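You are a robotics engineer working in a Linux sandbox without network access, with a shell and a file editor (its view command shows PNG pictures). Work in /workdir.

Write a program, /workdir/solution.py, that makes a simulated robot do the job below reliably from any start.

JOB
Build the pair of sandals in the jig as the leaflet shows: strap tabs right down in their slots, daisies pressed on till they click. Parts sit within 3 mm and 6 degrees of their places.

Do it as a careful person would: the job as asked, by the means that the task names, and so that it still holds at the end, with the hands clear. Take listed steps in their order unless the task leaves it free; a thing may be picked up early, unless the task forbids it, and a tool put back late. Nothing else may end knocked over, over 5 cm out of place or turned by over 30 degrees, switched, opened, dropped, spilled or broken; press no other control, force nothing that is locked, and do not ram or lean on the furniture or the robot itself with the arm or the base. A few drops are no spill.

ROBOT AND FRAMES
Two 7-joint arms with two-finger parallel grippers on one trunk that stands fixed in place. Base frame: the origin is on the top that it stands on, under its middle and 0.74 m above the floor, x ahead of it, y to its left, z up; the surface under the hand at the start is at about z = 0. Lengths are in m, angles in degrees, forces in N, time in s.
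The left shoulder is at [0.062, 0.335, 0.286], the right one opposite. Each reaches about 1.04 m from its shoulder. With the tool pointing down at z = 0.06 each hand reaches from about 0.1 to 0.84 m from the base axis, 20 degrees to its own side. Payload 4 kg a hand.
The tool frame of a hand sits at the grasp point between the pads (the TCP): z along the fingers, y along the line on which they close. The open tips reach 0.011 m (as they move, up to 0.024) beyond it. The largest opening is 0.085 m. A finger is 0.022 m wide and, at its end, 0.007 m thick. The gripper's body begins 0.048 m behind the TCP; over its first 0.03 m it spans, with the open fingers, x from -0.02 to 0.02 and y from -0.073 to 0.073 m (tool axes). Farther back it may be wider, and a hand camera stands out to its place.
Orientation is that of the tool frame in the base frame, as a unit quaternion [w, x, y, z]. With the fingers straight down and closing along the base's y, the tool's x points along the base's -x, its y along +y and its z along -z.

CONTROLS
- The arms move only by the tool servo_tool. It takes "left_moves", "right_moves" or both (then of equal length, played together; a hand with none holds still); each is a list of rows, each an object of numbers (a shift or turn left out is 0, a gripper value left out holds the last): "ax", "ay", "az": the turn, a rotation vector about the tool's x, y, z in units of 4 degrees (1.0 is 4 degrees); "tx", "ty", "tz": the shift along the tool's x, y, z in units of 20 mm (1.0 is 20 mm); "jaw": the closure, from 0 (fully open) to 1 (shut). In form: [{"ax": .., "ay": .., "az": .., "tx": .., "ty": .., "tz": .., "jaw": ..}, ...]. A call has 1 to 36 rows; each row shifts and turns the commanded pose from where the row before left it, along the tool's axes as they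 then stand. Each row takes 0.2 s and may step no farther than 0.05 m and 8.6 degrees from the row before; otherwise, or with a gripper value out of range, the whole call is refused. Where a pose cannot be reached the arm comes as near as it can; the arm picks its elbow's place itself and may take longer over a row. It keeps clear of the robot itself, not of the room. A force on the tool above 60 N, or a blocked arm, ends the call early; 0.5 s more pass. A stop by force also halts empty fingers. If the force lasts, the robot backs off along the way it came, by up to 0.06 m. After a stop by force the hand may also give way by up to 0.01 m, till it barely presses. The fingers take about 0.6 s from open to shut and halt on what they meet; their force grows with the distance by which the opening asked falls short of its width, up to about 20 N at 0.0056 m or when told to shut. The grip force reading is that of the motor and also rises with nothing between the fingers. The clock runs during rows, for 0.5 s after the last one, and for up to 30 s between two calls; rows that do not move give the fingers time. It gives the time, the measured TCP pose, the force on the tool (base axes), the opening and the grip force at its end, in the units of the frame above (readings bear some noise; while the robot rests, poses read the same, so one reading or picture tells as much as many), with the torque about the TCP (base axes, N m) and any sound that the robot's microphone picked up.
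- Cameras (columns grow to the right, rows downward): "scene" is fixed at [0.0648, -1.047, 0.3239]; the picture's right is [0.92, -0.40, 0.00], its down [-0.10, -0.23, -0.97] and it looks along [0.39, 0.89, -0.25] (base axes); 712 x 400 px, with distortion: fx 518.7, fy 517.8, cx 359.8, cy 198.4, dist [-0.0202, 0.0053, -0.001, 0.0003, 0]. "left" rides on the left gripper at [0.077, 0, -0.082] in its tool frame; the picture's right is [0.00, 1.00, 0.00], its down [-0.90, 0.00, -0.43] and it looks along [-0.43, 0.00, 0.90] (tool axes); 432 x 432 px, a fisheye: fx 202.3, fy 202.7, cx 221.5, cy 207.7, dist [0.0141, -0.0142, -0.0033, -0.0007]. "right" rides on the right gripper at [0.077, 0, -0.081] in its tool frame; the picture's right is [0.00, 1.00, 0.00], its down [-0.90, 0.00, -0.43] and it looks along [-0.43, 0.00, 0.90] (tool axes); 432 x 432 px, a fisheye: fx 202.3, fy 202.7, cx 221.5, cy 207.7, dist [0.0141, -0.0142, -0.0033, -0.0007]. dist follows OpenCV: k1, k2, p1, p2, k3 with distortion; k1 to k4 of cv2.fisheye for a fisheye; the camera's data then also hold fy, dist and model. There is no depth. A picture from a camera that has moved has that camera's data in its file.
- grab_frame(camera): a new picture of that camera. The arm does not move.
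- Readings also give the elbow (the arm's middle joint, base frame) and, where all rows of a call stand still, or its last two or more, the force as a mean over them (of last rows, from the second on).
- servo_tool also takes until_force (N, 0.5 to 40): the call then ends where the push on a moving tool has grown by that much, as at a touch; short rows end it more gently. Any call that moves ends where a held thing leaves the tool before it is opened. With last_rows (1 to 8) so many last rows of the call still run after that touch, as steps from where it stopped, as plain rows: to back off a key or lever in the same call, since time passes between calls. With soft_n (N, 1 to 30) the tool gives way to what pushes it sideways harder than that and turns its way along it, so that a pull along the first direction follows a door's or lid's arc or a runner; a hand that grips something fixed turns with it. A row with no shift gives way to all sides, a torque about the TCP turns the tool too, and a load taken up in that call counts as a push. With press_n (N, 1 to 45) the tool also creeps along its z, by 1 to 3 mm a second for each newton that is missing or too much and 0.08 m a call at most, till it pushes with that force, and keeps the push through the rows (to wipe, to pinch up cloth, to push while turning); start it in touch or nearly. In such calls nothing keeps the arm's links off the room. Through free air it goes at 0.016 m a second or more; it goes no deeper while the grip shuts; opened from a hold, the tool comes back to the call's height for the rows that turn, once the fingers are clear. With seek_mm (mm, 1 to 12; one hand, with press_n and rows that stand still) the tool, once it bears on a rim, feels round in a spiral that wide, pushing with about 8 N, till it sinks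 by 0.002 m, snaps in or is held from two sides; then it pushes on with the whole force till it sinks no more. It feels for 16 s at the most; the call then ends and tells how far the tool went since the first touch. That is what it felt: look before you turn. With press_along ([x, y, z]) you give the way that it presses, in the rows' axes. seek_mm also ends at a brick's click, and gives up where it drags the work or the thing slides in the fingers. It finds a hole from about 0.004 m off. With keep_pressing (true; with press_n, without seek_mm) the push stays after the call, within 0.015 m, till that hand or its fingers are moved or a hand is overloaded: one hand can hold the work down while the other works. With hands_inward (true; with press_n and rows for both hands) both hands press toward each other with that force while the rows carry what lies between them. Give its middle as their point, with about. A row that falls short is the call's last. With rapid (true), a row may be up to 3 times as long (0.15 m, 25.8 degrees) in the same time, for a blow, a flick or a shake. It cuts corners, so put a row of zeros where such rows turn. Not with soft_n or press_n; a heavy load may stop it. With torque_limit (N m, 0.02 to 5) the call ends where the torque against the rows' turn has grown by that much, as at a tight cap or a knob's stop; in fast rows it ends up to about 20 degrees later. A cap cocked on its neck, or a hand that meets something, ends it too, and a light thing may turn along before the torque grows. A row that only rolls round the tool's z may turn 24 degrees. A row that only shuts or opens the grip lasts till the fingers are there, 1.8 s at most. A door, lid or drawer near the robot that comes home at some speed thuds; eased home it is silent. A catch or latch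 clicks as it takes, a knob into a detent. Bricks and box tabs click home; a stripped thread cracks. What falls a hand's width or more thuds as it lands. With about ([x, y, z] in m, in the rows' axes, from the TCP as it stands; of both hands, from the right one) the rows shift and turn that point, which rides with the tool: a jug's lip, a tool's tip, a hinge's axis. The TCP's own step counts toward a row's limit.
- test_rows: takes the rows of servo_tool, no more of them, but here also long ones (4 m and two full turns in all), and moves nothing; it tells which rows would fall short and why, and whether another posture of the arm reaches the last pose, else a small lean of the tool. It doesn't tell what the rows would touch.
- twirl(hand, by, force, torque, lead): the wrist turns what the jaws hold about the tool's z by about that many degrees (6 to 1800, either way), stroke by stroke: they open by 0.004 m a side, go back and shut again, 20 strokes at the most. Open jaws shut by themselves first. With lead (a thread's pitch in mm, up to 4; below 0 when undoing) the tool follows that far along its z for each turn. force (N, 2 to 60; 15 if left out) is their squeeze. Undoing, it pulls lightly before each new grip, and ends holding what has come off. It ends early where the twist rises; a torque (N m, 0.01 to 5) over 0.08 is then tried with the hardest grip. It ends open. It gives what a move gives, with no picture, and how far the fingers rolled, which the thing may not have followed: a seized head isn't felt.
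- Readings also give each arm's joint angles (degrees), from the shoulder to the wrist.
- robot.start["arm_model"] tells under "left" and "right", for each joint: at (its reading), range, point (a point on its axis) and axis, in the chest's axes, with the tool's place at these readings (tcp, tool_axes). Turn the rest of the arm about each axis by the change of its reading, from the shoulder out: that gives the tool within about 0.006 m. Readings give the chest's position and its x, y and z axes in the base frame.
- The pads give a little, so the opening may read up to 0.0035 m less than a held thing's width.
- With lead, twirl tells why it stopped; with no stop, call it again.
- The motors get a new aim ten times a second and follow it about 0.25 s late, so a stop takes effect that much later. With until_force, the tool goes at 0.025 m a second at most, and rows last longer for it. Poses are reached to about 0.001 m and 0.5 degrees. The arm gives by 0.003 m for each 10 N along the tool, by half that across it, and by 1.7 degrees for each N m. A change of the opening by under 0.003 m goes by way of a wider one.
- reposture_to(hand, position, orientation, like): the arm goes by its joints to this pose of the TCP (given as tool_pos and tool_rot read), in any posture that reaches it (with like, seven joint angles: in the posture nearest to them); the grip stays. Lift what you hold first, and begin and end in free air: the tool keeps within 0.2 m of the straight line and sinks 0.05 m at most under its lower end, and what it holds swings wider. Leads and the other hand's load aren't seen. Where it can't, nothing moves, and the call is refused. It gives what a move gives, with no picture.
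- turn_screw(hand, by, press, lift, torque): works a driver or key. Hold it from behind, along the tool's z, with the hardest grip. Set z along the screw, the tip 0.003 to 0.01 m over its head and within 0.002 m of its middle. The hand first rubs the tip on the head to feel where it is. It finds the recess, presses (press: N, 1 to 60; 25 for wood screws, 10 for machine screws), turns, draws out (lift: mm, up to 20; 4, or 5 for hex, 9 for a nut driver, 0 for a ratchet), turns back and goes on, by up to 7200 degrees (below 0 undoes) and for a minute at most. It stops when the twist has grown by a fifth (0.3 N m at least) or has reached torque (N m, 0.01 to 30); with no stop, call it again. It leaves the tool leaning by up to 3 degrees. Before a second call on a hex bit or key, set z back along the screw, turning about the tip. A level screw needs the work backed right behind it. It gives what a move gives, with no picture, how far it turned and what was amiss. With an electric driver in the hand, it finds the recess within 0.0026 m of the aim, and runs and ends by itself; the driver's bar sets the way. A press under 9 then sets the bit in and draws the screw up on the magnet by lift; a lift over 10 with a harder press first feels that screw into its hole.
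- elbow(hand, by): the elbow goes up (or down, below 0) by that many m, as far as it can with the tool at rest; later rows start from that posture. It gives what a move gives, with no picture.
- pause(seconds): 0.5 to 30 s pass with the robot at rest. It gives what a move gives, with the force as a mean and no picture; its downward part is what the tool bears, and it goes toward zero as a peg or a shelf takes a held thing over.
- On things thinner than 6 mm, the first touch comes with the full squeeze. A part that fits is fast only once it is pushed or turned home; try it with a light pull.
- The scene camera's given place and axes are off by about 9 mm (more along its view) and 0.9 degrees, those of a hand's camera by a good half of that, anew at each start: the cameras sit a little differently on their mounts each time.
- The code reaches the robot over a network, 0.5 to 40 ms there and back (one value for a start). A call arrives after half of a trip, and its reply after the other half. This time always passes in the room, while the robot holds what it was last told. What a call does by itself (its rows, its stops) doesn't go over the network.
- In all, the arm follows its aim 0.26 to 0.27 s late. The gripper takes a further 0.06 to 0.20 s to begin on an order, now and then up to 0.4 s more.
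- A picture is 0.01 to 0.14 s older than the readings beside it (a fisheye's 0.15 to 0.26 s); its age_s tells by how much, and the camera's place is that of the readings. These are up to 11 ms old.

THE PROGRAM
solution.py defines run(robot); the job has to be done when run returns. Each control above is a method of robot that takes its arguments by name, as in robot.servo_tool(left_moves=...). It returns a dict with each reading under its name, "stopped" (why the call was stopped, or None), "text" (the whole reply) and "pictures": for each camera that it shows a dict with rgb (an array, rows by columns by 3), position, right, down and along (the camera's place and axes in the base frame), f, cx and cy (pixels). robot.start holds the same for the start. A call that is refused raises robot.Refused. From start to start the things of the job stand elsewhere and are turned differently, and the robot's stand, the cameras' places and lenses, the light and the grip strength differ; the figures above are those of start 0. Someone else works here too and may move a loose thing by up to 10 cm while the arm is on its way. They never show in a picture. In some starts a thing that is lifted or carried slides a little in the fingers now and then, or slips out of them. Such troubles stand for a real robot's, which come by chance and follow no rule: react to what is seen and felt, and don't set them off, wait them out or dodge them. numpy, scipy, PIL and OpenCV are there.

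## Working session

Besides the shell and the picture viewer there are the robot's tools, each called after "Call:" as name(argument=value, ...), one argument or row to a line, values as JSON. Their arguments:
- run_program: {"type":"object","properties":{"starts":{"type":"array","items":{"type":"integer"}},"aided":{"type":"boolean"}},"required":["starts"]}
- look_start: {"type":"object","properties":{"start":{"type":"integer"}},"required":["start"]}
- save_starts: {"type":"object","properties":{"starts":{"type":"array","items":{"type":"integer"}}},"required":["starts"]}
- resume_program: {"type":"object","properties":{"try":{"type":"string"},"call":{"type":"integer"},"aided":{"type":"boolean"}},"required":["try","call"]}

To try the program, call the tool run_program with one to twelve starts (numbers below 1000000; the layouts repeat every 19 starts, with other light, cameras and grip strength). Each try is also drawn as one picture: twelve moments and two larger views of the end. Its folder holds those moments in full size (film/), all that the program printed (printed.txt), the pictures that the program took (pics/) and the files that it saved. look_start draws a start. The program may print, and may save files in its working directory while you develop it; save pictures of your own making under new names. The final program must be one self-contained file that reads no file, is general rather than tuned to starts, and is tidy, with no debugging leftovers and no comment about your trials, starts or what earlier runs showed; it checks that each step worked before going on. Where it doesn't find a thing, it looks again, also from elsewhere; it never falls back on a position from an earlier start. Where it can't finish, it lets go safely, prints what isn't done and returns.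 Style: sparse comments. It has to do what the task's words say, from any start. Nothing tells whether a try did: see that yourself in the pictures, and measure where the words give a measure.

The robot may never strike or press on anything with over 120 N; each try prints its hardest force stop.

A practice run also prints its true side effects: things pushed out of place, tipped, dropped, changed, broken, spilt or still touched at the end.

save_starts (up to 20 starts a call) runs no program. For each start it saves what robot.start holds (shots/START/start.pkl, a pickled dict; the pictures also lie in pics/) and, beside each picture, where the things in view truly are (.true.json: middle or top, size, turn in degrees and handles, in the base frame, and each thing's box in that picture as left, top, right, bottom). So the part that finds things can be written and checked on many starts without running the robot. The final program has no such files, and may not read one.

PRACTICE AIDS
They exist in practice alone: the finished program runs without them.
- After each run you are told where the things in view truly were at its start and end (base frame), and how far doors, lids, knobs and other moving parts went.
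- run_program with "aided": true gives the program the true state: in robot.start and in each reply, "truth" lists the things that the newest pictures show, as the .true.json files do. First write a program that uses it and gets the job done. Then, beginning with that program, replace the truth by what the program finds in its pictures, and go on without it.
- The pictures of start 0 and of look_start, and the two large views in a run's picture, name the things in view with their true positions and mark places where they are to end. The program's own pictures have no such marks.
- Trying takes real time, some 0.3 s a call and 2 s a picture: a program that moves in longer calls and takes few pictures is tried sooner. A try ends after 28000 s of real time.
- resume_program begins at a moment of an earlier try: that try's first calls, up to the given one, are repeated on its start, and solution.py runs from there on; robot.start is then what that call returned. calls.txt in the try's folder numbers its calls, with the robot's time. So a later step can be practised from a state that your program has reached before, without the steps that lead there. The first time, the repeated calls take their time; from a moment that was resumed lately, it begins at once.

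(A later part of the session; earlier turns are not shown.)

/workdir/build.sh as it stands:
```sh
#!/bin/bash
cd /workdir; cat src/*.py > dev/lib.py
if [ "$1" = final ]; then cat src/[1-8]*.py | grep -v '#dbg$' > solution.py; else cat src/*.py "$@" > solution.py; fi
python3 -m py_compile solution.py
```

Call:
run_program(
  starts=[173,178,179,180,181,182,183,184],
)

```text
start 173: the program ran to its end; ended at 712 s after 529 calls; force stops 0; side effects: none; picture: runs/033_start173/film.png
truly, at the start (base frame, m): sandal jig middle [0.286, -0.11, 0.019], turned -90.0 degrees; left rubber sole middle [0.294, 0.179, 0.023], turned -90.0 degrees; left cork platform middle [0.294, 0.074, 0.017], turned -90.0 degrees; left footbed middle [0.27, 0.333, 0.014], turned 109.0 degrees; toe strap middle [0.511, 0.262, 0.026], turned 78.0 degrees; instep strap middle [0.459, 0.11, 0.042], turned -90.0 degrees; right rubber sole middle [0.294, -0.294, 0.023], turned -90.0 degrees; right cork platform middle [0.388, -0.57, 0.016], turned -73.0 degrees; right footbed middle [0.224, -0.398, 0.014], turned 89.0 degrees; toe strap middle [0.511, -0.369, 0.03], turned -136.0 degrees; instep strap middle [0.366, -0.432, 0.04], turned 162.0 degrees; daisy middle [0.461, -0.043, 0.014], turned 140.0 degrees; daisy middle [0.426, -0.324, 0.014], turned 89.0 degrees; sandal leaflet middle [0.594, -0.11, 0.133], turned -90.0 degrees; sandal board middle [0.324, -0.11, 0.013], turned -90.0 degrees
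truly, at the end (base frame, m): sandal jig middle [0.286, -0.11, 0.019], turned -90.0 degrees; left rubber sole middle [0.29, -0.055, 0.035], turned -90.0 degrees; left cork platform middle [0.289, -0.055, 0.037], turned -90.0 degrees; left footbed middle [0.289, -0.055, 0.05], turned -90.0 degrees; toe strap middle [0.329, -0.055, 0.066], turned 90.0 degrees; instep strap middle [0.277, -0.051, 0.071], turned -90.0 degrees; right rubber sole middle [0.289, -0.165, 0.035], turned -90.0 degrees; right cork platform middle [0.29, -0.165, 0.037], turned -90.0 degrees; right footbed middle [0.29, -0.165, 0.05], turned -90.0 degrees; toe strap middle [0.33, -0.165, 0.066], turned -90.0 degrees; instep strap middle [0.278, -0.17, 0.071], turned -90.0 degrees; daisy middle [0.329, -0.055, 0.092], turned -136.0 degrees; daisy middle [0.33, -0.165, 0.092], turned 134.0 degrees
Both sandals are built.

start 178: the program ran to its end; ended at 744 s after 538 calls; force stops 0; side effects: none; picture: runs/033_start178/film.png
truly, at the start (base frame, m): sandal jig middle [0.336, -0.11, 0.019], turned -90.0 degrees; left rubber sole middle [0.344, 0.179, 0.023], turned -90.0 degrees; left cork platform middle [0.312, 0.059, 0.017], turned -91.0 degrees; left footbed middle [0.343, 0.342, 0.013], turned -67.0 degrees; toe strap middle [0.479, 0.285, 0.035], turned -95.0 degrees; instep strap middle [0.557, 0.147, 0.031], turned 107.0 degrees; right rubber sole middle [0.344, -0.294, 0.023], turned -90.0 degrees; right cork platform middle [0.267, -0.553, 0.017], turned 65.0 degrees; right footbed middle [0.246, -0.399, 0.014], turned -96.0 degrees; toe strap middle [0.557, -0.374, 0.026], turned -96.0 degrees; instep strap middle [0.47, -0.51, 0.04], turned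 101.0 degrees; daisy middle [0.484, 0.003, 0.014], turned -155.0 degrees; daisy middle [0.434, -0.409, 0.014], turned -18.0 degrees; sandal leaflet middle [0.644, -0.11, 0.133], turned -90.0 degrees; sandal board middle [0.374, -0.11, 0.013], turned -90.0 degrees; prism heel middle [0.541, -0.51, -0.165], turned -95.0 degrees
truly, at the end (base frame, m): sandal jig middle [0.336, -0.11, 0.019], turned -90.0 degrees; left rubber sole middle [0.339, -0.055, 0.035], turned -90.0 degrees; left cork platform middle [0.339, -0.055, 0.037], turned -90.0 degrees; left footbed middle [0.339, -0.055, 0.05], turned -90.0 degrees; toe strap middle [0.379, -0.054, 0.066], turned -90.0 degrees; instep strap middle [0.327, -0.05, 0.071], turned 90.0 degrees; right rubber sole middle [0.339, -0.165, 0.035], turned -90.0 degrees; right cork platform middle [0.339, -0.165, 0.037], turned -90.0 degrees; right footbed middle [0.339, -0.165, 0.05], turned -90.0 degrees; toe strap middle [0.379, -0.165, 0.066], turned -90.0 degrees; instep strap middle [0.327, -0.17, 0.071], turned 90.0 degrees; daisy middle [0.379, -0.054, 0.092], turned 90.0 degrees; daisy middle [0.379, -0.165, 0.092], turned 0.0 degrees; drum heel middle [0.441, -0.51, -0.175], turned -87.0 degrees; prism heel middle [0.541, -0.51, -0.165], turned -95.0 degrees
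Trying again: the cork slipped out of the fingers.
Both sandals are built.

start 179: the program ran to its end; ended at 790 s after 555 calls; force stops 0; side effects: none; picture: runs/033_start179/film.png
truly, at the start (base frame, m): sandal jig middle [0.286, -0.16, 0.019], turned -90.0 degrees; left rubber sole middle [0.294, 0.129, 0.023], turned -90.0 degrees; left cork platform middle [0.294, 0.024, 0.017], turned -90.0 degrees; left footbed middle [0.283, 0.302, 0.012], turned 74.0 degrees; toe strap middle [0.544, 0.191, 0.026], turned -120.0 degrees; instep strap middle [0.536, 0.104, 0.031], turned -48.0 degrees; right rubber sole middle [0.294, -0.344, 0.023], turned -90.0 degrees; right cork platform middle [0.322, -0.622, 0.015], turned -113.0 degrees; right footbed middle [0.326, -0.455, 0.014], turned -95.0 degrees; toe strap middle [0.459, -0.38, 0.037], turned -90.0 degrees; instep strap middle [0.519, -0.491, 0.01], turned -95.0 degrees; daisy middle [0.455, -0.005, 0.014], turned -141.0 degrees; daisy middle [0.534, -0.431, 0.005], turned -94.0 degrees; sandal leaflet middle [0.594, -0.16, 0.133], turned -90.0 degrees; sandal board middle [0.324, -0.16, 0.013], turned -90.0 degrees
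truly, at the end (base frame, m): sandal jig middle [0.286, -0.16, 0.019], turned -90.0 degrees; left rubber sole middle [0.289, -0.106, 0.035], turned -90.0 degrees; left cork platform middle [0.289, -0.106, 0.037], turned -90.0 degrees; left footbed middle [0.29, -0.106, 0.05], turned -90.0 degrees; toe strap middle [0.33, -0.106, 0.066], turned -90.0 degrees; instep strap middle [0.278, -0.101, 0.071], turned -91.0 degrees; right rubber sole middle [0.29, -0.216, 0.035], turned -90.0 degrees; right cork platform middle [0.29, -0.216, 0.037], turned -91.0 degrees; right footbed middle [0.29, -0.216, 0.05], turned -91.0 degrees; toe strap middle [0.33, -0.218, 0.066], turned -91.0 degrees; instep strap middle [0.278, -0.22, 0.071], turned 89.0 degrees; daisy middle [0.33, -0.106, 0.092], turned -136.0 degrees; daisy middle [0.33, -0.218, 0.092], turned -1.0 degrees; sandal leaflet middle [0.594, -0.16, 0.133], turned -90.0 degrees; sandal board middle [0.324, -0.16, 0.013], turned -90.0 degrees
Trying again: the sole is no longer where it was.
Both sandals are built.

start 180: the program ran to its end; ended at 792 s after 569 calls; force stops 0; side effects: none; picture: runs/033_start180/film.png
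truly, at the start (base frame, m): sandal jig middle [0.336, -0.11, 0.019], turned -90.0 degrees; left rubber sole middle [0.344, 0.179, 0.023], turned -90.0 degrees; left cork platform middle [0.344, 0.074, 0.017], turned -90.0 degrees; left footbed middle [0.426, 0.362, 0.012], turned -165.0 degrees; toe strap middle [0.519, 0.194, 0.03], turned -7.0 degrees; instep strap middle [0.519, 0.02, 0.019], turned 50.0 degrees; right rubber sole middle [0.344, -0.294, 0.023], turned -90.0 degrees; right cork platform middle [0.316, -0.598, 0.013], turned -103.0 degrees; right footbed middle [0.331, -0.473, 0.014], turned 91.0 degrees; toe strap middle [0.489, -0.255, 0.035], turned 88.0 degrees; instep strap middle [0.443, -0.417, 0.019], turned 105.0 degrees; daisy middle [0.498, -0.029, 0.014], turned -44.0 degrees; daisy middle [0.487, -0.563, 0.013], turned -46.0 degrees; sandal leaflet middle [0.644, -0.11, 0.133], turned -90.0 degrees; sandal board middle [0.374, -0.11, 0.013], turned -90.0 degrees
truly, at the end (base frame, m): sandal jig middle [0.336, -0.11, 0.019], turned -90.0 degrees; left rubber sole middle [0.339, -0.055, 0.035], turned -90.0 degrees; left cork platform middle [0.339, -0.055, 0.037], turned -90.0 degrees; left footbed middle [0.339, -0.055, 0.05], turned -90.0 degrees; toe strap middle [0.379, -0.054, 0.066], turned 90.0 degrees; instep strap middle [0.327, -0.05, 0.071], turned -90.0 degrees; right rubber sole middle [0.339, -0.166, 0.035], turned -90.0 degrees; right cork platform middle [0.339, -0.166, 0.037], turned -91.0 degrees; right footbed middle [0.339, -0.166, 0.05], turned -91.0 degrees; toe strap middle [0.379, -0.167, 0.066], turned 90.0 degrees; instep strap middle [0.327, -0.171, 0.071], turned 89.0 degrees; daisy middle [0.379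, -0.054, 0.092], turned 0.0 degrees; daisy middle [0.379, -0.167, 0.092], turned 44.0 degrees
Trying again: the cork is no longer where it was.
Both sandals are built.

start 181: the program ran to its end; ended at 789 s after 575 calls; force stops 0; side effects: none; picture: runs/033_start181/film.png
truly, at the start (base frame, m): sandal jig middle [0.336, -0.21, 0.019], turned -90.0 degrees; left rubber sole middle [0.344, 0.079, 0.023], turned -90.0 degrees; left cork platform middle [0.344, -0.026, 0.017], turned -90.0 degrees; left footbed middle [0.321, 0.2, 0.014], turned 101.0 degrees; toe strap middle [0.58, 0.242, 0.014], turned 121.0 degrees; instep strap middle [0.509, 0.01, 0.042], turned -90.0 degrees; right rubber sole middle [0.344, -0.394, 0.023], turned -90.0 degrees; right cork platform middle [0.287, -0.666, 0.016], turned -62.0 degrees; right footbed middle [0.344, -0.499, 0.014], turned -90.0 degrees; toe strap middle [0.509, -0.43, 0.037], turned -90.0 degrees; instep strap middle [0.492, -0.516, 0.04], turned 47.0 degrees; daisy middle [0.61, 0.17, 0.005], turned 176.0 degrees; daisy middle [0.484, -0.205, 0.014], turned -73.0 degrees; sandal leaflet middle [0.644, -0.21, 0.133], turned -90.0 degrees; sandal board middle [0.374, -0.21, 0.013], turned -90.0 degrees
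truly, at the end (base frame, m): sandal jig middle [0.336, -0.21, 0.019], turned -90.0 degrees; left rubber sole middle [0.34, -0.156, 0.035], turned -90.0 degrees; left cork platform middle [0.339, -0.156, 0.037], turned -90.0 degrees; left footbed middle [0.339, -0.156, 0.05], turned -90.0 degrees; toe strap middle [0.379, -0.156, 0.066], turned 90.0 degrees; instep strap middle [0.327, -0.151, 0.071], turned -90.0 degrees; right rubber sole middle [0.339, -0.266, 0.035], turned -90.0 degrees; right cork platform middle [0.339, -0.266, 0.037], turned -90.0 degrees; right footbed middle [0.339, -0.266, 0.05], turned -90.0 degrees; toe strap middle [0.379, -0.267, 0.066], turned -91.0 degrees; instep strap middle [0.326, -0.27, 0.071], turned 90.0 degrees; daisy middle [0.379, -0.156, 0.092], turned 136.0 degrees; daisy middle [0.379, -0.267, 0.092], turned -46.0 degrees; sandal board middle [0.374, -0.21, 0.013], turned -90.0 degrees; sandal leaflet middle [0.644, -0.21, 0.133], turned -90.0 degrees
Trying again: the fingers did not close on the footbed.
Both sandals are built.

start 182: the program ran to its end; ended at 693 s after 512 calls; force stops 0; side effects: none; picture: runs/033_start182/film.png
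truly, at the start (base frame, m): sandal jig middle [0.336, -0.21, 0.019], turned -90.0 degrees; left rubber sole middle [0.344, 0.079, 0.023], turned -90.0 degrees; left cork platform middle [0.344, -0.026, 0.017], turned -90.0 degrees; left footbed middle [0.465, 0.231, 0.014], turned -97.0 degrees; toe strap middle [0.587, 0.128, 0.026], turned -21.0 degrees; instep strap middle [0.471, -0.007, 0.04], turned 99.0 degrees; right rubber sole middle [0.344, -0.394, 0.023], turned -90.0 degrees; right cork platform middle [0.359, -0.655, 0.017], turned 174.0 degrees; right footbed middle [0.344, -0.499, 0.014], turned -90.0 degrees; toe strap middle [0.527, -0.465, 0.031], turned -142.0 degrees; instep strap middle [0.482, -0.627, 0.04], turned 134.0 degrees; daisy middle [0.483, -0.095, 0.014], turned -162.0 degrees; daisy middle [0.51, -0.264, 0.014], turned 91.0 degrees; sandal leaflet middle [0.644, -0.21, 0.133], turned -90.0 degrees; sandal board middle [0.374, -0.21, 0.013], turned -90.0 degrees
truly, at the end (base frame, m): sandal jig middle [0.336, -0.21, 0.019], turned -90.0 degrees; left rubber sole middle [0.34, -0.155, 0.035], turned -90.0 degrees; left cork platform middle [0.34, -0.155, 0.037], turned -90.0 degrees; left footbed middle [0.34, -0.155, 0.05], turned -90.0 degrees; toe strap middle [0.38, -0.155, 0.066], turned 90.0 degrees; instep strap middle [0.327, -0.15, 0.071], turned 90.0 degrees; right rubber sole middle [0.34, -0.266, 0.035], turned -90.0 degrees; right cork platform middle [0.34, -0.266, 0.037], turned -90.0 degrees; right footbed middle [0.34, -0.266, 0.05], turned -90.0 degrees; toe strap middle [0.381, -0.267, 0.066], turned -90.0 degrees; instep strap middle [0.328, -0.27, 0.071], turned 90.0 degrees; daisy middle [0.38,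 -0.155, 0.092], turned 89.0 degrees; daisy middle [0.381, -0.267, 0.092], turned 44.0 degrees; sandal board middle [0.374, -0.21, 0.013], turned -90.0 degrees; sandal leaflet middle [0.644, -0.21, 0.133], turned -90.0 degrees
Both sandals are built.

start 183: the program ran to its end; ended at 851 s after 582 calls; force stops 0; side effects: none; picture: runs/033_start183/film.png
truly, at the start (base frame, m): sandal jig middle [0.241, -0.097, 0.019], turned 88.0 degrees; left rubber sole middle [0.294, 0.179, 0.023], turned -90.0 degrees; left cork platform middle [0.294, 0.074, 0.017], turned -90.0 degrees; left footbed middle [0.267, 0.377, 0.011], turned 147.0 degrees; toe strap middle [0.551, 0.246, 0.014], turned 140.0 degrees; instep strap middle [0.459, 0.11, 0.042], turned -90.0 degrees; right rubber sole middle [0.294, -0.294, 0.023], turned -90.0 degrees; right cork platform middle [0.405, -0.537, 0.017], turned 100.0 degrees; right footbed middle [0.294, -0.399, 0.014], turned -90.0 degrees; toe strap middle [0.459, -0.33, 0.037], turned -90.0 degrees; instep strap middle [0.549, -0.452, 0.031], turned 48.0 degrees; daisy middle [0.553, 0.141, 0.005], turned 27.0 degrees; daisy middle [0.423, 0.013, 0.014], turned 96.0 degrees; sandal leaflet middle [0.594, -0.11, 0.133], turned -90.0 degrees; sandal board middle [0.324, -0.11, 0.013], turned -90.0 degrees
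truly, at the end (base frame, m): sandal jig middle [0.241, -0.097, 0.019], turned 88.0 degrees; left rubber sole middle [0.236, -0.153, 0.035], turned 88.0 degrees; left cork platform middle [0.236, -0.152, 0.037], turned 88.0 degrees; left footbed middle [0.236, -0.152, 0.05], turned 88.0 degrees; toe strap middle [0.202, -0.041, 0.066], turned 88.0 degrees; instep strap middle [0.254, -0.038, 0.071], turned -92.0 degrees; right rubber sole middle [0.241, -0.043, 0.035], turned 88.0 degrees; right cork platform middle [0.242, -0.043, 0.037], turned 88.0 degrees; right footbed middle [0.242, -0.043, 0.05], turned 88.0 degrees; toe strap middle [0.196, -0.151, 0.066], turned 88.0 degrees; instep strap middle [0.248, -0.157, 0.071], turned 88.0 degrees; daisy middle [0.202, -0.041, 0.092], turned -48.0 degrees; daisy middle [0.196, -0.151, 0.092], turned 88.0 degrees
Both sandals are built.

start 184: the program ran to its end; ended at 793 s after 555 calls; force stops 0; side effects: none; picture: runs/033_start184/film.png
truly, at the start (base frame, m): sandal jig middle [0.294, -0.149, 0.019], turned -1.0 degrees; left rubber sole middle [0.344, 0.129, 0.023], turned -90.0 degrees; left cork platform middle [0.344, 0.024, 0.017], turned -90.0 degrees; left footbed middle [0.347, 0.315, 0.012], turned 7.0 degrees; toe strap middle [0.518, 0.151, 0.03], turned 12.0 degrees; instep strap middle [0.509, 0.06, 0.042], turned -90.0 degrees; right rubber sole middle [0.344, -0.344, 0.023], turned -90.0 degrees; right cork platform middle [0.255, -0.567, 0.017], turned 81.0 degrees; right footbed middle [0.344, -0.449, 0.014], turned -90.0 degrees; toe strap middle [0.509, -0.38, 0.037], turned -90.0 degrees; instep strap middle [0.475, -0.57, 0.04], turned 87.0 degrees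; daisy middle [0.623, 0.147, 0.005], turned -63.0 degrees; daisy middle [0.575, -0.471, 0.005], turned 18.0 degrees; sandal leaflet middle [0.647, -0.186, 0.133], turned -91.0 degrees; sandal board middle [0.374, -0.16, 0.013], turned -90.0 degrees
truly, at the end (base frame, m): sandal jig middle [0.294, -0.149, 0.019], turned -1.0 degrees; left rubber sole middle [0.239, -0.145, 0.035], turned -1.0 degrees; left cork platform middle [0.238, -0.144, 0.037], turned -1.0 degrees; left footbed middle [0.238, -0.144, 0.05], turned -1.0 degrees; toe strap middle [0.239, -0.105, 0.066], turned -1.0 degrees; instep strap middle [0.233, -0.156, 0.071], turned 179.0 degrees; right rubber sole middle [0.349, -0.147, 0.035], turned -1.0 degrees; right cork platform middle [0.349, -0.146, 0.037], turned -1.0 degrees; right footbed middle [0.349, -0.146, 0.05], turned -1.0 degrees; toe strap middle [0.35, -0.106, 0.066], turned -1.0 degrees; instep strap middle [0.353, -0.159, 0.071], turned 179.0 degrees; daisy middle [0.239, -0.105, 0.092], turned -91.0 degrees; daisy middle [0.35, -0.106, 0.092], turned 134.0 degrees; sandal leaflet middle [0.647, -0.186, 0.133], turned -91.0 degrees; sandal board middle [0.374, -0.16, 0.013], turned -90.0 degrees
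Trying again: the sole is no longer where it was.
Trying again: the footbed slipped out of the fingers.
Both sandals are built.
```

View /workdir/runs/033_start184/film.png

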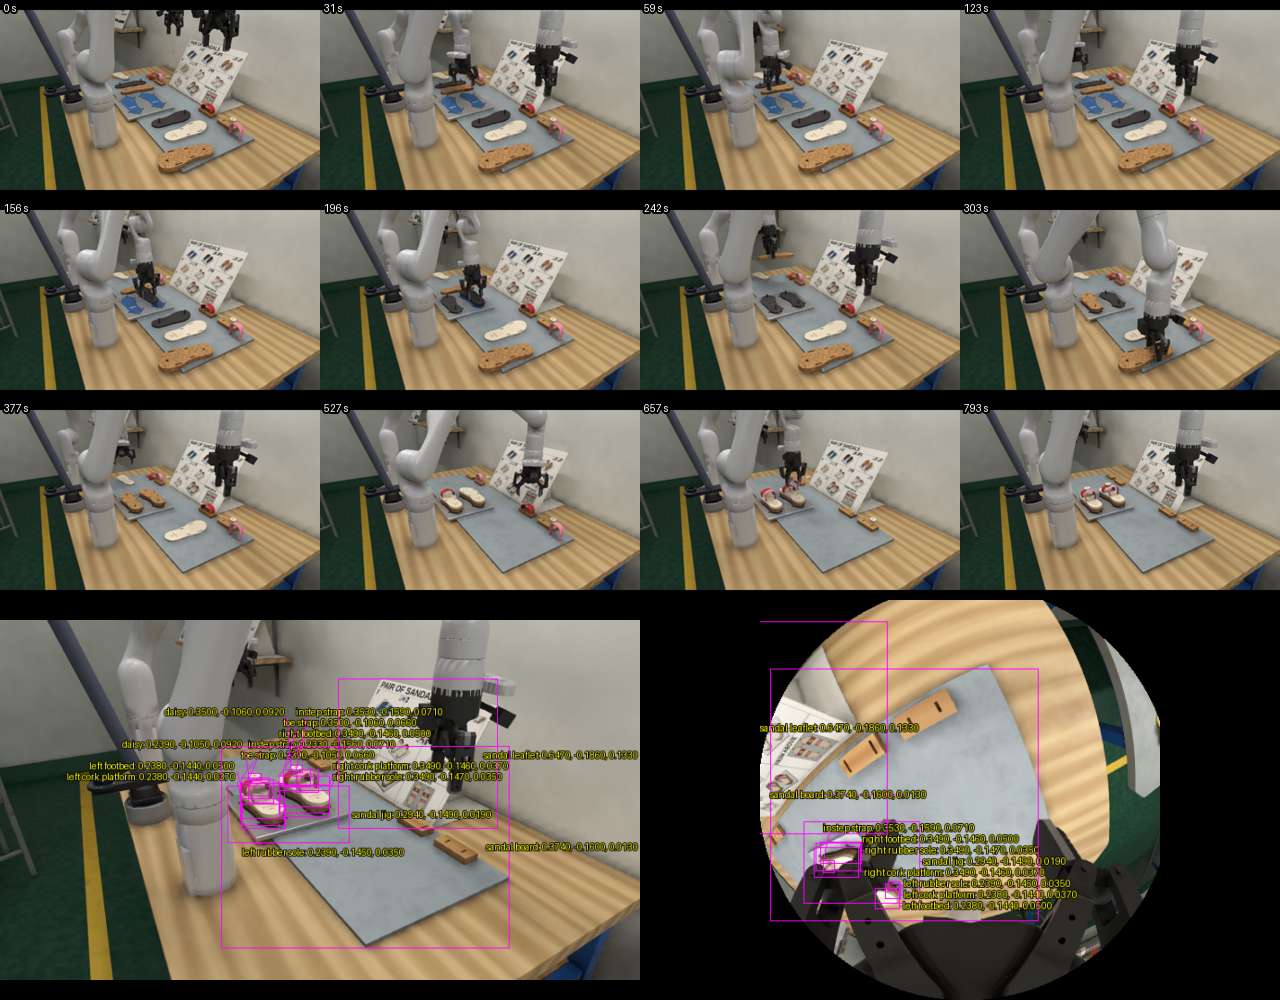

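Call:
run_program(
  starts=[185,186,187,188,189,190,191,192],
)

```text
start 185: the program ran to its end; ended at 771 s after 522 calls; force stops 0; side effects: none; picture: runs/034_start185/film.png
truly, at the start (base frame, m): sandal jig middle [0.336, -0.16, 0.019], turned -90.0 degrees; left rubber sole middle [0.344, 0.129, 0.023], turned -90.0 degrees; left cork platform middle [0.344, 0.024, 0.017], turned -90.0 degrees; left footbed middle [0.39, 0.325, 0.011], turned 140.0 degrees; toe strap middle [0.573, 0.129, 0.026], turned -140.0 degrees; instep strap middle [0.473, 0.046, 0.04], turned 67.0 degrees; right rubber sole middle [0.344, -0.344, 0.023], turned -90.0 degrees; right cork platform middle [0.289, -0.629, 0.016], turned -2.0 degrees; right footbed middle [0.344, -0.449, 0.014], turned -90.0 degrees; toe strap middle [0.509, -0.38, 0.037], turned -90.0 degrees; instep strap middle [0.602, -0.477, 0.031], turned -170.0 degrees; daisy middle [0.671, 0.178, 0.005], turned 114.0 degrees; daisy middle [0.598, -0.415, 0.005], turned -41.0 degrees; sandal board middle [0.374, -0.16, 0.013], turned -90.0 degrees; sandal leaflet middle [0.644, -0.16, 0.133], turned -90.0 degrees; yellow polishing cloth middle [0.279, -1.065, 0.011], its own corners [[0.288, -1.095, 0.001], [0.278, -1.187, 0.001], [0.383, -0.977, 0.001], [0.32, -1.016, 0.001]], 41% lying open
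truly, at the end (base frame, m): sandal jig middle [0.336, -0.16, 0.019], turned -90.0 degrees; left rubber sole middle [0.34, -0.104, 0.035], turned -90.0 degrees; left cork platform middle [0.34, -0.103, 0.037], turned -90.0 degrees; left footbed middle [0.34, -0.103, 0.05], turned -90.0 degrees; toe strap middle [0.38, -0.103, 0.066], turned -90.0 degrees; instep strap middle [0.329, -0.098, 0.071], turned 90.0 degrees; right rubber sole middle [0.34, -0.214, 0.035], turned -90.0 degrees; right cork platform middle [0.34, -0.215, 0.037], turned -90.0 degrees; right footbed middle [0.34, -0.215, 0.05], turned -90.0 degrees; toe strap middle [0.38, -0.216, 0.066], turned -90.0 degrees; instep strap middle [0.327, -0.219, 0.071], turned -91.0 degrees; daisy middle [0.38, -0.103, 0.092], turned -180.0 degrees; daisy middle [0.38, -0.216, 0.092], turned 89.0 degrees; sandal board middle [0.374, -0.16, 0.013], turned -90.0 degrees; sandal leaflet middle [0.644, -0.16, 0.133], turned -90.0 degrees
Both sandals are built.

start 186: the program ran to its end; ended at 744 s after 526 calls; force stops 0; side effects: none; picture: runs/034_start186/film.png
truly, at the start (base frame, m): sandal jig middle [0.336, -0.01, 0.019], turned -90.0 degrees; left rubber sole middle [0.344, 0.279, 0.023], turned -90.0 degrees; left cork platform middle [0.344, 0.174, 0.017], turned -90.0 degrees; left footbed middle [0.376, 0.48, 0.011], turned 22.0 degrees; toe strap middle [0.509, 0.33, 0.037], turned -90.0 degrees; instep strap middle [0.58, 0.238, 0.031], turned 18.0 degrees; right rubber sole middle [0.344, -0.194, 0.023], turned -90.0 degrees; right cork platform middle [0.322, -0.476, 0.016], turned 150.0 degrees; right footbed middle [0.344, -0.299, 0.014], turned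 -90.0 degrees; toe strap middle [0.571, -0.276, 0.026], turned -51.0 degrees; instep strap middle [0.476, -0.433, 0.019], turned -8.0 degrees; daisy middle [0.514, 0.02, 0.014], turned 35.0 degrees; daisy middle [0.486, -0.093, 0.014], turned -146.0 degrees; sandal leaflet middle [0.644, -0.01, 0.133], turned -90.0 degrees; sandal board middle [0.374, -0.01, 0.013], turned -90.0 degrees
truly, at the end (base frame, m): sandal jig middle [0.336, -0.01, 0.019], turned -90.0 degrees; left rubber sole middle [0.339, 0.046, 0.035], turned -90.0 degrees; left cork platform middle [0.339, 0.046, 0.037], turned -89.0 degrees; left footbed middle [0.339, 0.046, 0.05], turned -89.0 degrees; toe strap middle [0.379, 0.047, 0.066], turned -89.0 degrees; instep strap middle [0.326, 0.051, 0.071], turned -89.0 degrees; right rubber sole middle [0.34, -0.066, 0.035], turned -90.0 degrees; right cork platform middle [0.34, -0.066, 0.037], turned -90.0 degrees; right footbed middle [0.34, -0.066, 0.05], turned -90.0 degrees; toe strap middle [0.379, -0.067, 0.066], turned -90.0 degrees; instep strap middle [0.328, -0.07, 0.071], turned -90.0 degrees; daisy middle [0.379, 0.047, 0.092], turned -179.0 degrees; daisy middle [0.379, -0.067, 0.092], turned -90.0 degrees
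Both sandals are built.

start 187: the program ran to its end; ended at 761 s after 539 calls; force stops 0; side effects: none; picture: runs/034_start187/film.png
truly, at the start (base frame, m): sandal jig middle [0.336, -0.16, 0.019], turned -90.0 degrees; left rubber sole middle [0.344, 0.129, 0.023], turned -90.0 degrees; left cork platform middle [0.344, 0.024, 0.017], turned -90.0 degrees; left footbed middle [0.32, 0.277, 0.014], turned -81.0 degrees; toe strap middle [0.53, 0.245, 0.03], turned -5.0 degrees; instep strap middle [0.568, 0.111, 0.031], turned 5.0 degrees; right rubber sole middle [0.344, -0.344, 0.023], turned -90.0 degrees; right cork platform middle [0.404, -0.631, 0.015], turned -179.0 degrees; right footbed middle [0.344, -0.449, 0.014], turned -90.0 degrees; toe strap middle [0.509, -0.38, 0.037], turned -90.0 degrees; instep strap middle [0.58, -0.55, 0.031], turned -179.0 degrees; daisy middle [0.617, 0.169, 0.005], turned 20.0 degrees; daisy middle [0.61, -0.414, 0.005], turned 142.0 degrees; sandal leaflet middle [0.644, -0.16, 0.133], turned -90.0 degrees; sandal board middle [0.374, -0.16, 0.013], turned -90.0 degrees
truly, at the end (base frame, m): sandal jig middle [0.336, -0.16, 0.019], turned -90.0 degrees; left rubber sole middle [0.339, -0.104, 0.035], turned -90.0 degrees; left cork platform middle [0.339, -0.104, 0.037], turned -90.0 degrees; left footbed middle [0.339, -0.104, 0.05], turned -90.0 degrees; toe strap middle [0.379, -0.103, 0.066], turned 90.0 degrees; instep strap middle [0.327, -0.099, 0.071], turned -90.0 degrees; right rubber sole middle [0.339, -0.216, 0.035], turned -90.0 degrees; right cork platform middle [0.339, -0.216, 0.037], turned -90.0 degrees; right footbed middle [0.339, -0.216, 0.05], turned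 -90.0 degrees; toe strap middle [0.379, -0.216, 0.066], turned -90.0 degrees; instep strap middle [0.326, -0.22, 0.071], turned -90.0 degrees; daisy middle [0.379, -0.103, 0.092], turned -45.0 degrees; daisy middle [0.379, -0.216, 0.092], turned -90.0 degrees; sandal board middle [0.374, -0.16, 0.013], turned -90.0 degrees; sandal leaflet middle [0.644, -0.16, 0.133], turned -90.0 degrees
Trying again: the footbed slipped out of the fingers.
Both sandals are built.

start 188: the program ran to its end; ended at 732 s after 525 calls; force stops 1, the hardest at 60 N; side effects: none; picture: runs/034_start188/film.png
truly, at the start (base frame, m): sandal jig middle [0.286, -0.11, 0.019], turned -90.0 degrees; left rubber sole middle [0.294, 0.179, 0.023], turned -90.0 degrees; left cork platform middle [0.223, 0.066, 0.017], turned 95.0 degrees; left footbed middle [0.271, 0.311, 0.014], turned 77.0 degrees; toe strap middle [0.465, 0.343, 0.03], turned 31.0 degrees; instep strap middle [0.524, 0.192, 0.031], turned 29.0 degrees; right rubber sole middle [0.294, -0.294, 0.023], turned -90.0 degrees; right cork platform middle [0.301, -0.588, 0.014], turned 61.0 degrees; right footbed middle [0.308, -0.402, 0.014], turned -86.0 degrees; toe strap middle [0.459, -0.33, 0.037], turned -90.0 degrees; instep strap middle [0.549, -0.412, 0.031], turned -43.0 degrees; daisy middle [0.457, -0.148, 0.014], turned 4.0 degrees; sandal leaflet middle [0.601, -0.066, 0.133], turned -89.0 degrees; sandal board middle [0.324, -0.11, 0.013], turned -90.0 degrees
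truly, at the end (base frame, m): sandal jig middle [0.286, -0.11, 0.019], turned -90.0 degrees; left rubber sole middle [0.289, -0.055, 0.035], turned -90.0 degrees; left cork platform middle [0.29, -0.055, 0.037], turned -90.0 degrees; left footbed middle [0.29, -0.055, 0.05], turned -90.0 degrees; toe strap middle [0.329, -0.053, 0.066], turned 90.0 degrees; instep strap middle [0.278, -0.05, 0.071], turned -90.0 degrees; right rubber sole middle [0.29, -0.165, 0.035], turned -90.0 degrees; right cork platform middle [0.29, -0.165, 0.037], turned -90.0 degrees; right footbed middle [0.29, -0.165, 0.05], turned -90.0 degrees; toe strap middle [0.33, -0.165, 0.066], turned -90.0 degrees; instep strap middle [0.279, -0.17, 0.071], turned -90.0 degrees; daisy middle [0.329, -0.053, 0.092], turned -46.0 degrees; daisy middle [0.33, -0.165, 0.092], turned -45.0 degrees
Trying again: the fingers did not close on the sole.
Both sandals are built.

start 189: the program ran to its end; ended at 749 s after 550 calls; force stops 0; side effects: none; picture: runs/034_start189/film.png
truly, at the start (base frame, m): sandal jig middle [0.336, -0.01, 0.019], turned -90.0 degrees; left rubber sole middle [0.344, 0.279, 0.023], turned -90.0 degrees; left cork platform middle [0.359, 0.171, 0.017], turned -88.0 degrees; left footbed middle [0.335, 0.453, 0.012], turned 52.0 degrees; toe strap middle [0.478, 0.431, 0.03], turned 68.0 degrees; instep strap middle [0.581, 0.233, 0.031], turned 25.0 degrees; right rubber sole middle [0.344, -0.194, 0.023], turned -90.0 degrees; right cork platform middle [0.315, -0.453, 0.017], turned -87.0 degrees; right footbed middle [0.304, -0.321, 0.014], turned -68.0 degrees; toe strap middle [0.509, -0.23, 0.037], turned -90.0 degrees;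 instep strap middle [0.65, -0.368, 0.031], turned 151.0 degrees; daisy middle [0.499, 0.078, 0.014], turned -51.0 degrees; daisy middle [0.505, -0.44, 0.014], turned 78.0 degrees; sandal leaflet middle [0.644, -0.01, 0.133], turned -90.0 degrees; sandal board middle [0.374, -0.01, 0.013], turned -90.0 degrees
truly, at the end (base frame, m): sandal jig middle [0.336, -0.01, 0.019], turned -90.0 degrees; left rubber sole middle [0.339, 0.045, 0.035], turned -91.0 degrees; left cork platform middle [0.338, 0.045, 0.037], turned -91.0 degrees; left footbed middle [0.338, 0.045, 0.05], turned -91.0 degrees; toe strap middle [0.378, 0.045, 0.066], turned 89.0 degrees; instep strap middle [0.326, 0.05, 0.071], turned 90.0 degrees; right rubber sole middle [0.34, -0.066, 0.035], turned -90.0 degrees; right cork platform middle [0.34, -0.066, 0.037], turned -90.0 degrees; right footbed middle [0.34, -0.066, 0.05], turned -90.0 degrees; toe strap middle [0.381, -0.066, 0.066], turned -90.0 degrees; instep strap middle [0.329, -0.071, 0.071], turned 90.0 degrees; daisy middle [0.378, 0.045, 0.092], turned -1.0 degrees; daisy middle [0.381, -0.066, 0.092], turned 135.0 degrees
Both sandals are built.

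start 190: the program ran to its end; ended at 838 s after 586 calls; force stops 0; side effects: none; picture: runs/034_start190/film.png
truly, at the start (base frame, m): sandal jig middle [0.286, -0.11, 0.019], turned -90.0 degrees; left rubber sole middle [0.28, 0.228, 0.023], turned 98.0 degrees; left cork platform middle [0.294, 0.074, 0.017], turned -90.0 degrees; left footbed middle [0.28, 0.338, 0.014], turned -91.0 degrees; toe strap middle [0.521, 0.297, 0.026], turned 75.0 degrees; instep strap middle [0.541, 0.153, 0.031], turned 75.0 degrees; right rubber sole middle [0.294, -0.294, 0.023], turned -90.0 degrees; right cork platform middle [0.303, -0.553, 0.017], turned -99.0 degrees; right footbed middle [0.223, -0.402, 0.014], turned -89.0 degrees; toe strap middle [0.455, -0.378, 0.035], turned 142.0 degrees; instep strap middle [0.525, -0.489, 0.01], turned 110.0 degrees; daisy middle [0.456, 0.169, 0.014], turned 64.0 degrees; daisy middle [0.447, -0.056, 0.014], turned -49.0 degrees; sandal leaflet middle [0.594, -0.11, 0.133], turned -90.0 degrees; sandal board middle [0.324, -0.11, 0.013], turned -90.0 degrees
truly, at the end (base frame, m): sandal jig middle [0.286, -0.11, 0.019], turned -90.0 degrees; left rubber sole middle [0.289, -0.054, 0.035], turned -90.0 degrees; left cork platform middle [0.289, -0.053, 0.037], turned -90.0 degrees; left footbed middle [0.289, -0.053, 0.05], turned -90.0 degrees; toe strap middle [0.329, -0.052, 0.066], turned 90.0 degrees; instep strap middle [0.278, -0.048, 0.071], turned 90.0 degrees; right rubber sole middle [0.29, -0.165, 0.035], turned -90.0 degrees; right cork platform middle [0.29, -0.165, 0.037], turned -90.0 degrees; right footbed middle [0.29, -0.165, 0.05], turned -90.0 degrees; toe strap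 middle [0.329, -0.166, 0.066], turned 91.0 degrees; instep strap middle [0.278, -0.169, 0.071], turned -90.0 degrees; daisy middle [0.329, -0.052, 0.092], turned 89.0 degrees; daisy middle [0.329, -0.166, 0.092], turned -180.0 degrees
Trying again: the left hand has no clear way.
Both sandals are built.

start 191: the program ran to its end; ended at 829 s after 581 calls; force stops 0; side effects: none; picture: runs/034_start191/film.png
truly, at the start (base frame, m): sandal jig middle [0.336, -0.01, 0.019], turned -90.0 degrees; left rubber sole middle [0.344, 0.279, 0.023], turned -90.0 degrees; left cork platform middle [0.344, 0.174, 0.017], turned -90.0 degrees; left footbed middle [0.336, 0.436, 0.014], turned 71.0 degrees; toe strap middle [0.601, 0.358, 0.026], turned 94.0 degrees; instep strap middle [0.657, 0.222, 0.031], turned 168.0 degrees; right rubber sole middle [0.344, -0.194, 0.023], turned -90.0 degrees; right cork platform middle [0.311, -0.463, 0.017], turned -135.0 degrees; right footbed middle [0.344, -0.299, 0.014], turned -90.0 degrees; toe strap middle [0.509, -0.23, 0.037], turned -90.0 degrees; instep strap middle [0.594, -0.386, 0.031], turned -47.0 degrees; daisy middle [0.515, 0.027, 0.014], turned -111.0 degrees; daisy middle [0.619, -0.279, 0.005], turned -74.0 degrees; sandal leaflet middle [0.644, -0.01, 0.133], turned -90.0 degrees; sandal board middle [0.374, -0.01, 0.013], turned -90.0 degrees
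truly, at the end (base frame, m): sandal jig middle [0.336, -0.01, 0.019], turned -90.0 degrees; left rubber sole middle [0.339, 0.045, 0.035], turned -90.0 degrees; left cork platform middle [0.339, 0.045, 0.037], turned -90.0 degrees; left footbed middle [0.339, 0.045, 0.05], turned -90.0 degrees; toe strap middle [0.379, 0.046, 0.066], turned 90.0 degrees; instep strap middle [0.327, 0.05, 0.071], turned 90.0 degrees; right rubber sole middle [0.339, -0.066, 0.035], turned -90.0 degrees; right cork platform middle [0.339, -0.066, 0.037], turned -90.0 degrees; right footbed middle [0.339, -0.066, 0.05], turned -90.0 degrees; toe strap middle [0.379, -0.066, 0.066], turned -90.0 degrees; instep strap middle [0.327, -0.07, 0.071], turned -90.0 degrees; daisy middle [0.379, 0.046, 0.092], turned -45.0 degrees; daisy middle [0.379, -0.066, 0.092], turned 0.0 degrees
Trying again: the sole is no longer where it was.
Both sandals are built.

start 192: the program ran to its end; ended at 752 s after 548 calls; force stops 0; side effects: none; picture: runs/034_start192/film.png
truly, at the start (base frame, m): sandal jig middle [0.286, -0.11, 0.019], turned -90.0 degrees; left rubber sole middle [0.294, 0.179, 0.023], turned -90.0 degrees; left cork platform middle [0.294, 0.074, 0.017], turned -90.0 degrees; left footbed middle [0.27, 0.333, 0.014], turned 109.0 degrees; toe strap middle [0.511, 0.262, 0.026], turned 78.0 degrees; instep strap middle [0.459, 0.11, 0.042], turned -90.0 degrees; right rubber sole middle [0.294, -0.294, 0.023], turned -90.0 degrees; right cork platform middle [0.388, -0.57, 0.016], turned -73.0 degrees; right footbed middle [0.224, -0.398, 0.014], turned 89.0 degrees; toe strap middle [0.511, -0.369, 0.03], turned -136.0 degrees; instep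 strap middle [0.366, -0.432, 0.04], turned 162.0 degrees; daisy middle [0.461, -0.043, 0.014], turned 140.0 degrees; daisy middle [0.426, -0.324, 0.014], turned 89.0 degrees; sandal leaflet middle [0.594, -0.11, 0.133], turned -90.0 degrees; sandal board middle [0.324, -0.11, 0.013], turned -90.0 degrees
truly, at the end (base frame, m): sandal jig middle [0.286, -0.11, 0.019], turned -90.0 degrees; left rubber sole middle [0.289, -0.056, 0.035], turned -90.0 degrees; left cork platform middle [0.289, -0.056, 0.037], turned -90.0 degrees; left footbed middle [0.289, -0.056, 0.05], turned -90.0 degrees; toe strap middle [0.329, -0.056, 0.066], turned 90.0 degrees; instep strap middle [0.276, -0.052, 0.071], turned -90.0 degrees; right rubber sole middle [0.289, -0.165, 0.035], turned -90.0 degrees; right cork platform middle [0.288, -0.165, 0.037], turned -91.0 degrees; right footbed middle [0.288, -0.165, 0.05], turned -91.0 degrees; toe strap middle [0.328, -0.165, 0.066], turned -92.0 degrees; instep strap middle [0.277, -0.17, 0.071], turned -91.0 degrees; daisy middle [0.329, -0.056, 0.092], turned -135.0 degrees; daisy middle [0.328, -0.165, 0.092], turned 136.0 degrees
Both sandals are built.
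```

```bash
cd /workdir; cp solution.py /workdir/dev/final_B.py; awk 'NF>4' runs/034_start188/calls.txt | head; sed -n 45,135p runs/034_start188/calls.txt | awk '{printf "%s:%s:%s ", $1,$2,substr($4,1,5)}'; echo; ls runs/034_start188/pics | grep png | head -50 | tr '\n' ' '; ls runs/034_start188/film; sed -n 80,240p src/40_arm.py
```

```text
45:81.6:grab_ 46:81.6:test_ 47:84.8:servo 48:84.8:grab_ 49:114.8:test_ 50:117.3:servo 51:117.3:grab_ 52:117.4:test_ 53:120.2:servo 54:120.2:grab_ 55:121.7:servo 56:121.7:test_ 57:125.4:servo 58:125.5:grab_ 59:128.8:servo 60:130.2:servo 61:132.0:servo 62:133.6:servo 63:133.6:grab_ 64:133.8:test_ 65:136.7:servo 66:136.7:grab_ 67:136.8:test_ 68:138.3:servo 69:139.8:servo 70:139.8:grab_ 71:140.8:servo 72:143.1:servo 73:144.8:servo 74:146.2:servo 75:147.7:servo 76:149.4:servo 77:149.5:test_ 78:150.9:servo 79:150.9:grab_ 80:151.0:test_ 81:153.7:servo 82:153.7:grab_ 83:153.9:test_ 84:158.2:servo 85:158.3:test_ 86:160.8:servo 87:160.8:grab_ 88:161.0:test_ 89:162.7:servo 90:162.7:grab_ 91:164.2:servo 92:164.2:test_ 93:166.8:servo 94:166.8:grab_ 95:170.1:servo 96:171.5:servo 97:172.7:servo 98:174.2:servo 99:175.9:servo 100:176.0:test_ 101:177.8:servo 102:177.8:grab_ 103:177.9:test_ 104:179.6:servo 105:179.6:grab_ 106:182.1:servo 107:182.2:test_ 108:183.9:servo 109:183.9:grab_ 110:187.2:servo 111:188.6:servo 112:190.4:servo 113:191.9:servo 114:191.9:grab_ 115:192.1:test_ 116:194.4:servo 117:194.4:grab_ 118:194.6:test_ 119:196.5:servo 120:198.0:servo 121:198.0:grab_ 122:199.2:servo 123:201.5:servo 124:203.2:servo 125:204.5:servo 126:205.7:servo 127:207.4:servo 128:207.5:test_ 129:209.4:servo 130:209.4:grab_ 131:209.6:test_ 132:212.3:servo 133:212.3:grab_ 134:212.6:test_ 135:217.2:servo 
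000_left.png 000_right.png 000_scene.png 005_left.png 010_right.png 016_left.png 018_left.png 021_left.png 023_left.png 029_right.png 031_right.png 034_right.png 036_right.png 040_right.png 043_right.png 047_right.png 053_left.png 056_left.png 060_left.png 064_left.png 067_left.png 072_left.png 078_left.png 082_left.png 086_left.png 096_left.png 100_left.png 105_right.png 109_right.png 113_right.png 122_right.png 125_right.png 130_right.png 136_right.png 139_right.png 143_right.png 153_right.png 156_right.png 162_left.png 165_left.png 170_left.png 175_left.png 179_left.png 183_left.png 193_left.png 196_left.png 201_right.png 205_right.png 209_right.png 214_right.png 00_0s.png
01_31s.png
02_65s.png
03_115s.png
04_145s.png
05_182s.png
06_244s.png
07_307s.png
08_381s.png
09_473s.png
10_618s.png
11_732s.png
        """How awkward each pose is for the arm; infinite where a joint comes near its stop."""
        shoulder, elbow, wrist, tcp = self.skeleton(tool)
        tilt = 180 - lean(tool)
        span = np.linalg.norm(wrist - shoulder, axis=-1)
        forward = 90 - angle_between(elbow - shoulder, (wrist - shoulder) * (1, 1, 0))
        bend = angle_between(wrist - elbow, tool[..., :3, 2])
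        twist = abs(self.twist(tool)) + 0.6 * tilt
        across = np.maximum(-self.side * wrist[..., 1], -self.side * tcp[..., 1])
        excess = [(0.264 - span) / 0.01, (span - 0.705) / 0.015, (10 - forward) / 3,
                  (bend - 106) / 6, (tilt - 70) / 5, (twist - 155) / 10,
                  (abs(self.bearing(wrist)) - 110) / 10, (across - 0.32) / 0.04]
        tight = np.max([(0.3 - span) / 0.04, (span - 0.65) / 0.04, (16 - forward) / 6,
                        (across - 0.05) / 0.15], 0).clip(0)
        cost = (twist / 140) ** 4 + tight ** 2 + np.maximum(bend - 90, 15 - bend).clip(0) / 20
        return cost + np.where(np.max(excess, 0) > slack, np.inf, 0)

    def effort(self, tool):
        """The strain of coming in to a grasp."""
        return np.maximum(self.strain(tool), self.strain(tool @ shift(z=-STAND_OFF), slack=0.5))

    def sweep(self, waypoints):
        """Poses a row apart through the waypoints, turning the way that the wrist can."""
        states = []
        for pose in waypoints:
            yaw = self.bearing(wrist_of(pose)) + self.twist(pose)
            tilt = rotation_vector((turn("z", -yaw) @ pose @ DOWN)[:3, :3]) / DEG
            states.append(np.r_[pose[:3, 3], tilt, yaw])
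        legs = np.diff(states, axis=0)
        rows = np.maximum(np.linalg.norm(legs[:, :3], axis=1) / ROW_LENGTH,
                          np.linalg.norm(legs[:, 3:], axis=1) / ROW_ANGLE)
        poses = []
        for first, leg, count in zip(states, legs, np.ceil(rows - 0.01).astype(int)):
            for state in first + leg * np.linspace(0, 1, count + 1)[1:, None]:
                tilt = make_pose(rotation_matrix(state[3:6] * DEG), 0)
                poses.append(shift(*state[:3]) @ turn("z", state[6]) @ tilt @ DOWN)
        return poses

    def rows(self, poses):
        rows = []
        for a, b in zip([self.pose] + poses, poses):
            step = inverse(a) @ b
            values = np.r_[step[:3, 3] / 0.02, rotation_vector(step[:3, :3]) / (4 * DEG)]
            rows.append(dict(zip(("tx", "ty", "tz", "ax", "ay", "az"), values.tolist())))
        return rows

    def call(self, control, rows, **options):
        try:
            return control(**{f"{self.name}_moves": rows}, **options)
        except self.robot.Refused as refusal:
            raise Setback(f"a move of the {self.name} hand was refused") from refusal

    def can_follow(self, poses):
        poses = poses[::-(1 + len(poses) // MOST_ROWS)][::-1] or [self.pose]
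        reply = self.call(self.robot.test_rows, self.rows(poses))
        tested(reply)  #dbg
        return f"{self.name} hand would fall short" not in reply

    def follow(self, poses, opening=None, still=2, **options):
        rows = self.rows(poses) + [{} for _ in range(still)]
        if opening is not None:
            rows[0]["jaw"] = float(np.clip(1 - opening / WIDEST, 0, 1))
        last = poses[-1] if poses else self.pose  #dbg
        for first in range(0, len(rows), MOST_ROWS):
            self.read(self.call(self.robot.servo_tool, rows[first:first + MOST_ROWS], **options))
            trace(self, last, len(rows), options)  #dbg
            if self.reply["stopped"]:
                return False
        return True

    def move(self, goal, step=ROW_LENGTH, **options):
        return self.follow(straight(self.pose, goal, step), **options)

    def set_opening(self, opening):
        self.follow([], opening)

    def push(self, force, rows, **options):
        along = (-UP @ self.pose[:3, :3]).tolist()
        self.follow([], still=rows, press_n=force, press_along=along, **options)

    def ease(self):
        """Takes the load off the hand without lifting it."""
        for _ in range(3):
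            if self.force[2] > 3:
                self.move(shift(z=(self.force[2] - 1.5) / STIFFNESS) @ self.pose, 5 * MM)

    def unwind(self, x, y, z):
        """Goes by the joints to a posture with the elbow up and the wrist straight."""
        bearing = self.bearing(np.array([x, y, z]))
        tool = pointing_down(x, y, z, bearing)
        upper, fore = np.arccos(unit(np.diff(self.skeleton(tool), axis=0))[:2, 2]) / DEG
        like = np.array([-self.side * bearing, upper, 0, fore - upper, 0, 180 - fore, 0])
        orientation = np.roll(Rotation.from_matrix(tool[:3, :3]).as_quat(), 1)
        with suppress(self.robot.Refused):
            self.read(self.robot.reposture_to(hand=self.name, position=tool[:3, 3].tolist(),
                                              orientation=orientation.tolist(), like=like.tolist()))
        trace(self, tool, "UNWIND", {})  #dbg
        self.follow([])
```

View /workdir/runs/034_start188/film.png

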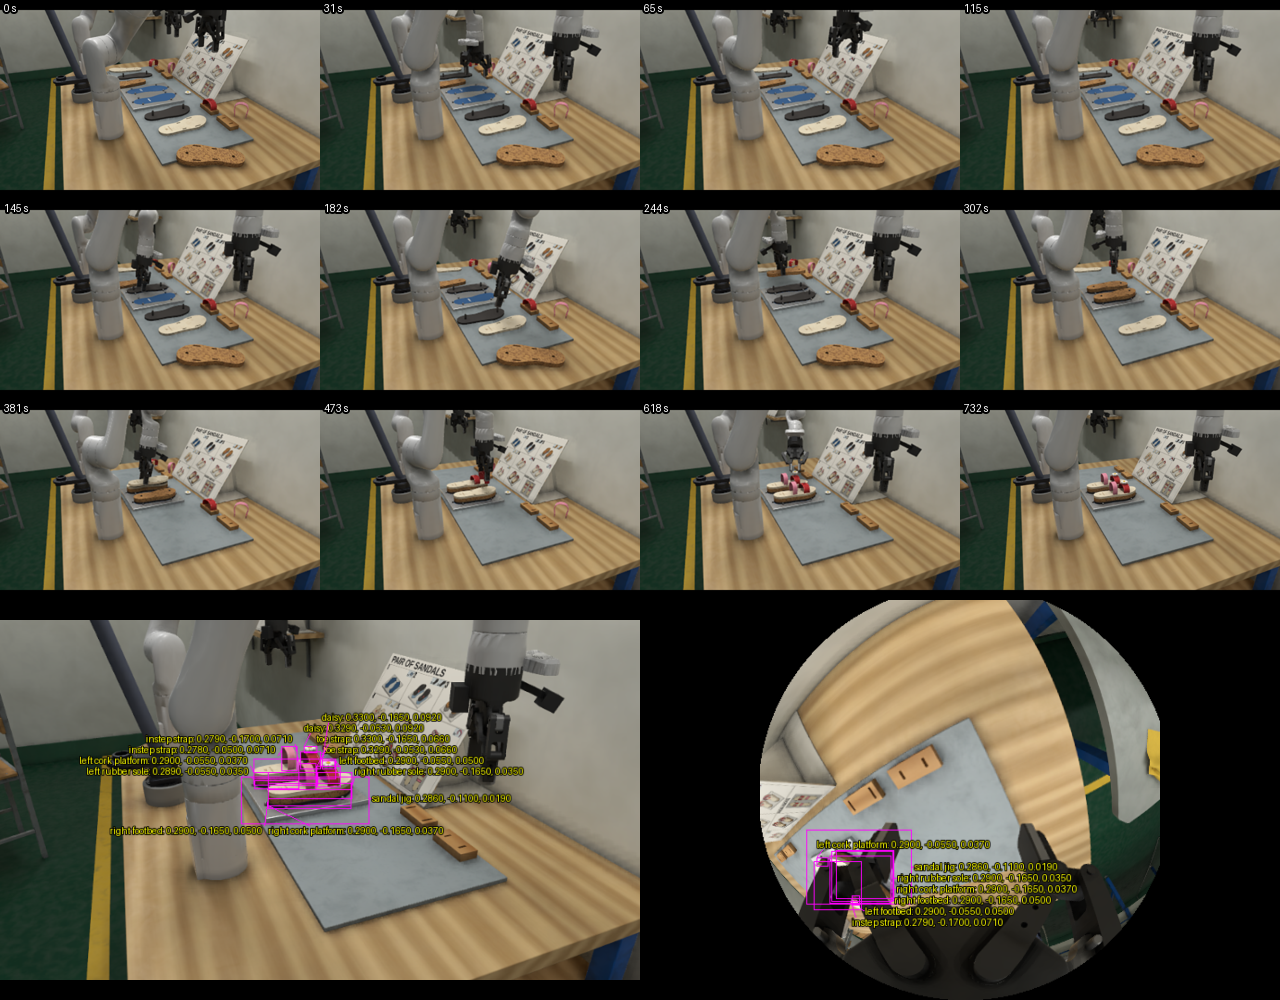

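```bash
cd /workdir && cat > solution.py <<'E'
def run(robot):
    s = robot.start
    print([l for l in s["text"].split("\n") if not l.startswith(("left", "chest"))])
    robot.grab_frame(camera="right")
    robot.grab_frame(camera="scene")
    r = robot.servo_tool(right_moves=[{"jaw": 1.0}, {}])
    print([l for l in r["text"].split("\n") if not l.startswith(("left", "chest"))])
    robot.grab_frame(camera="right")
E
```

```text
(no output)
```

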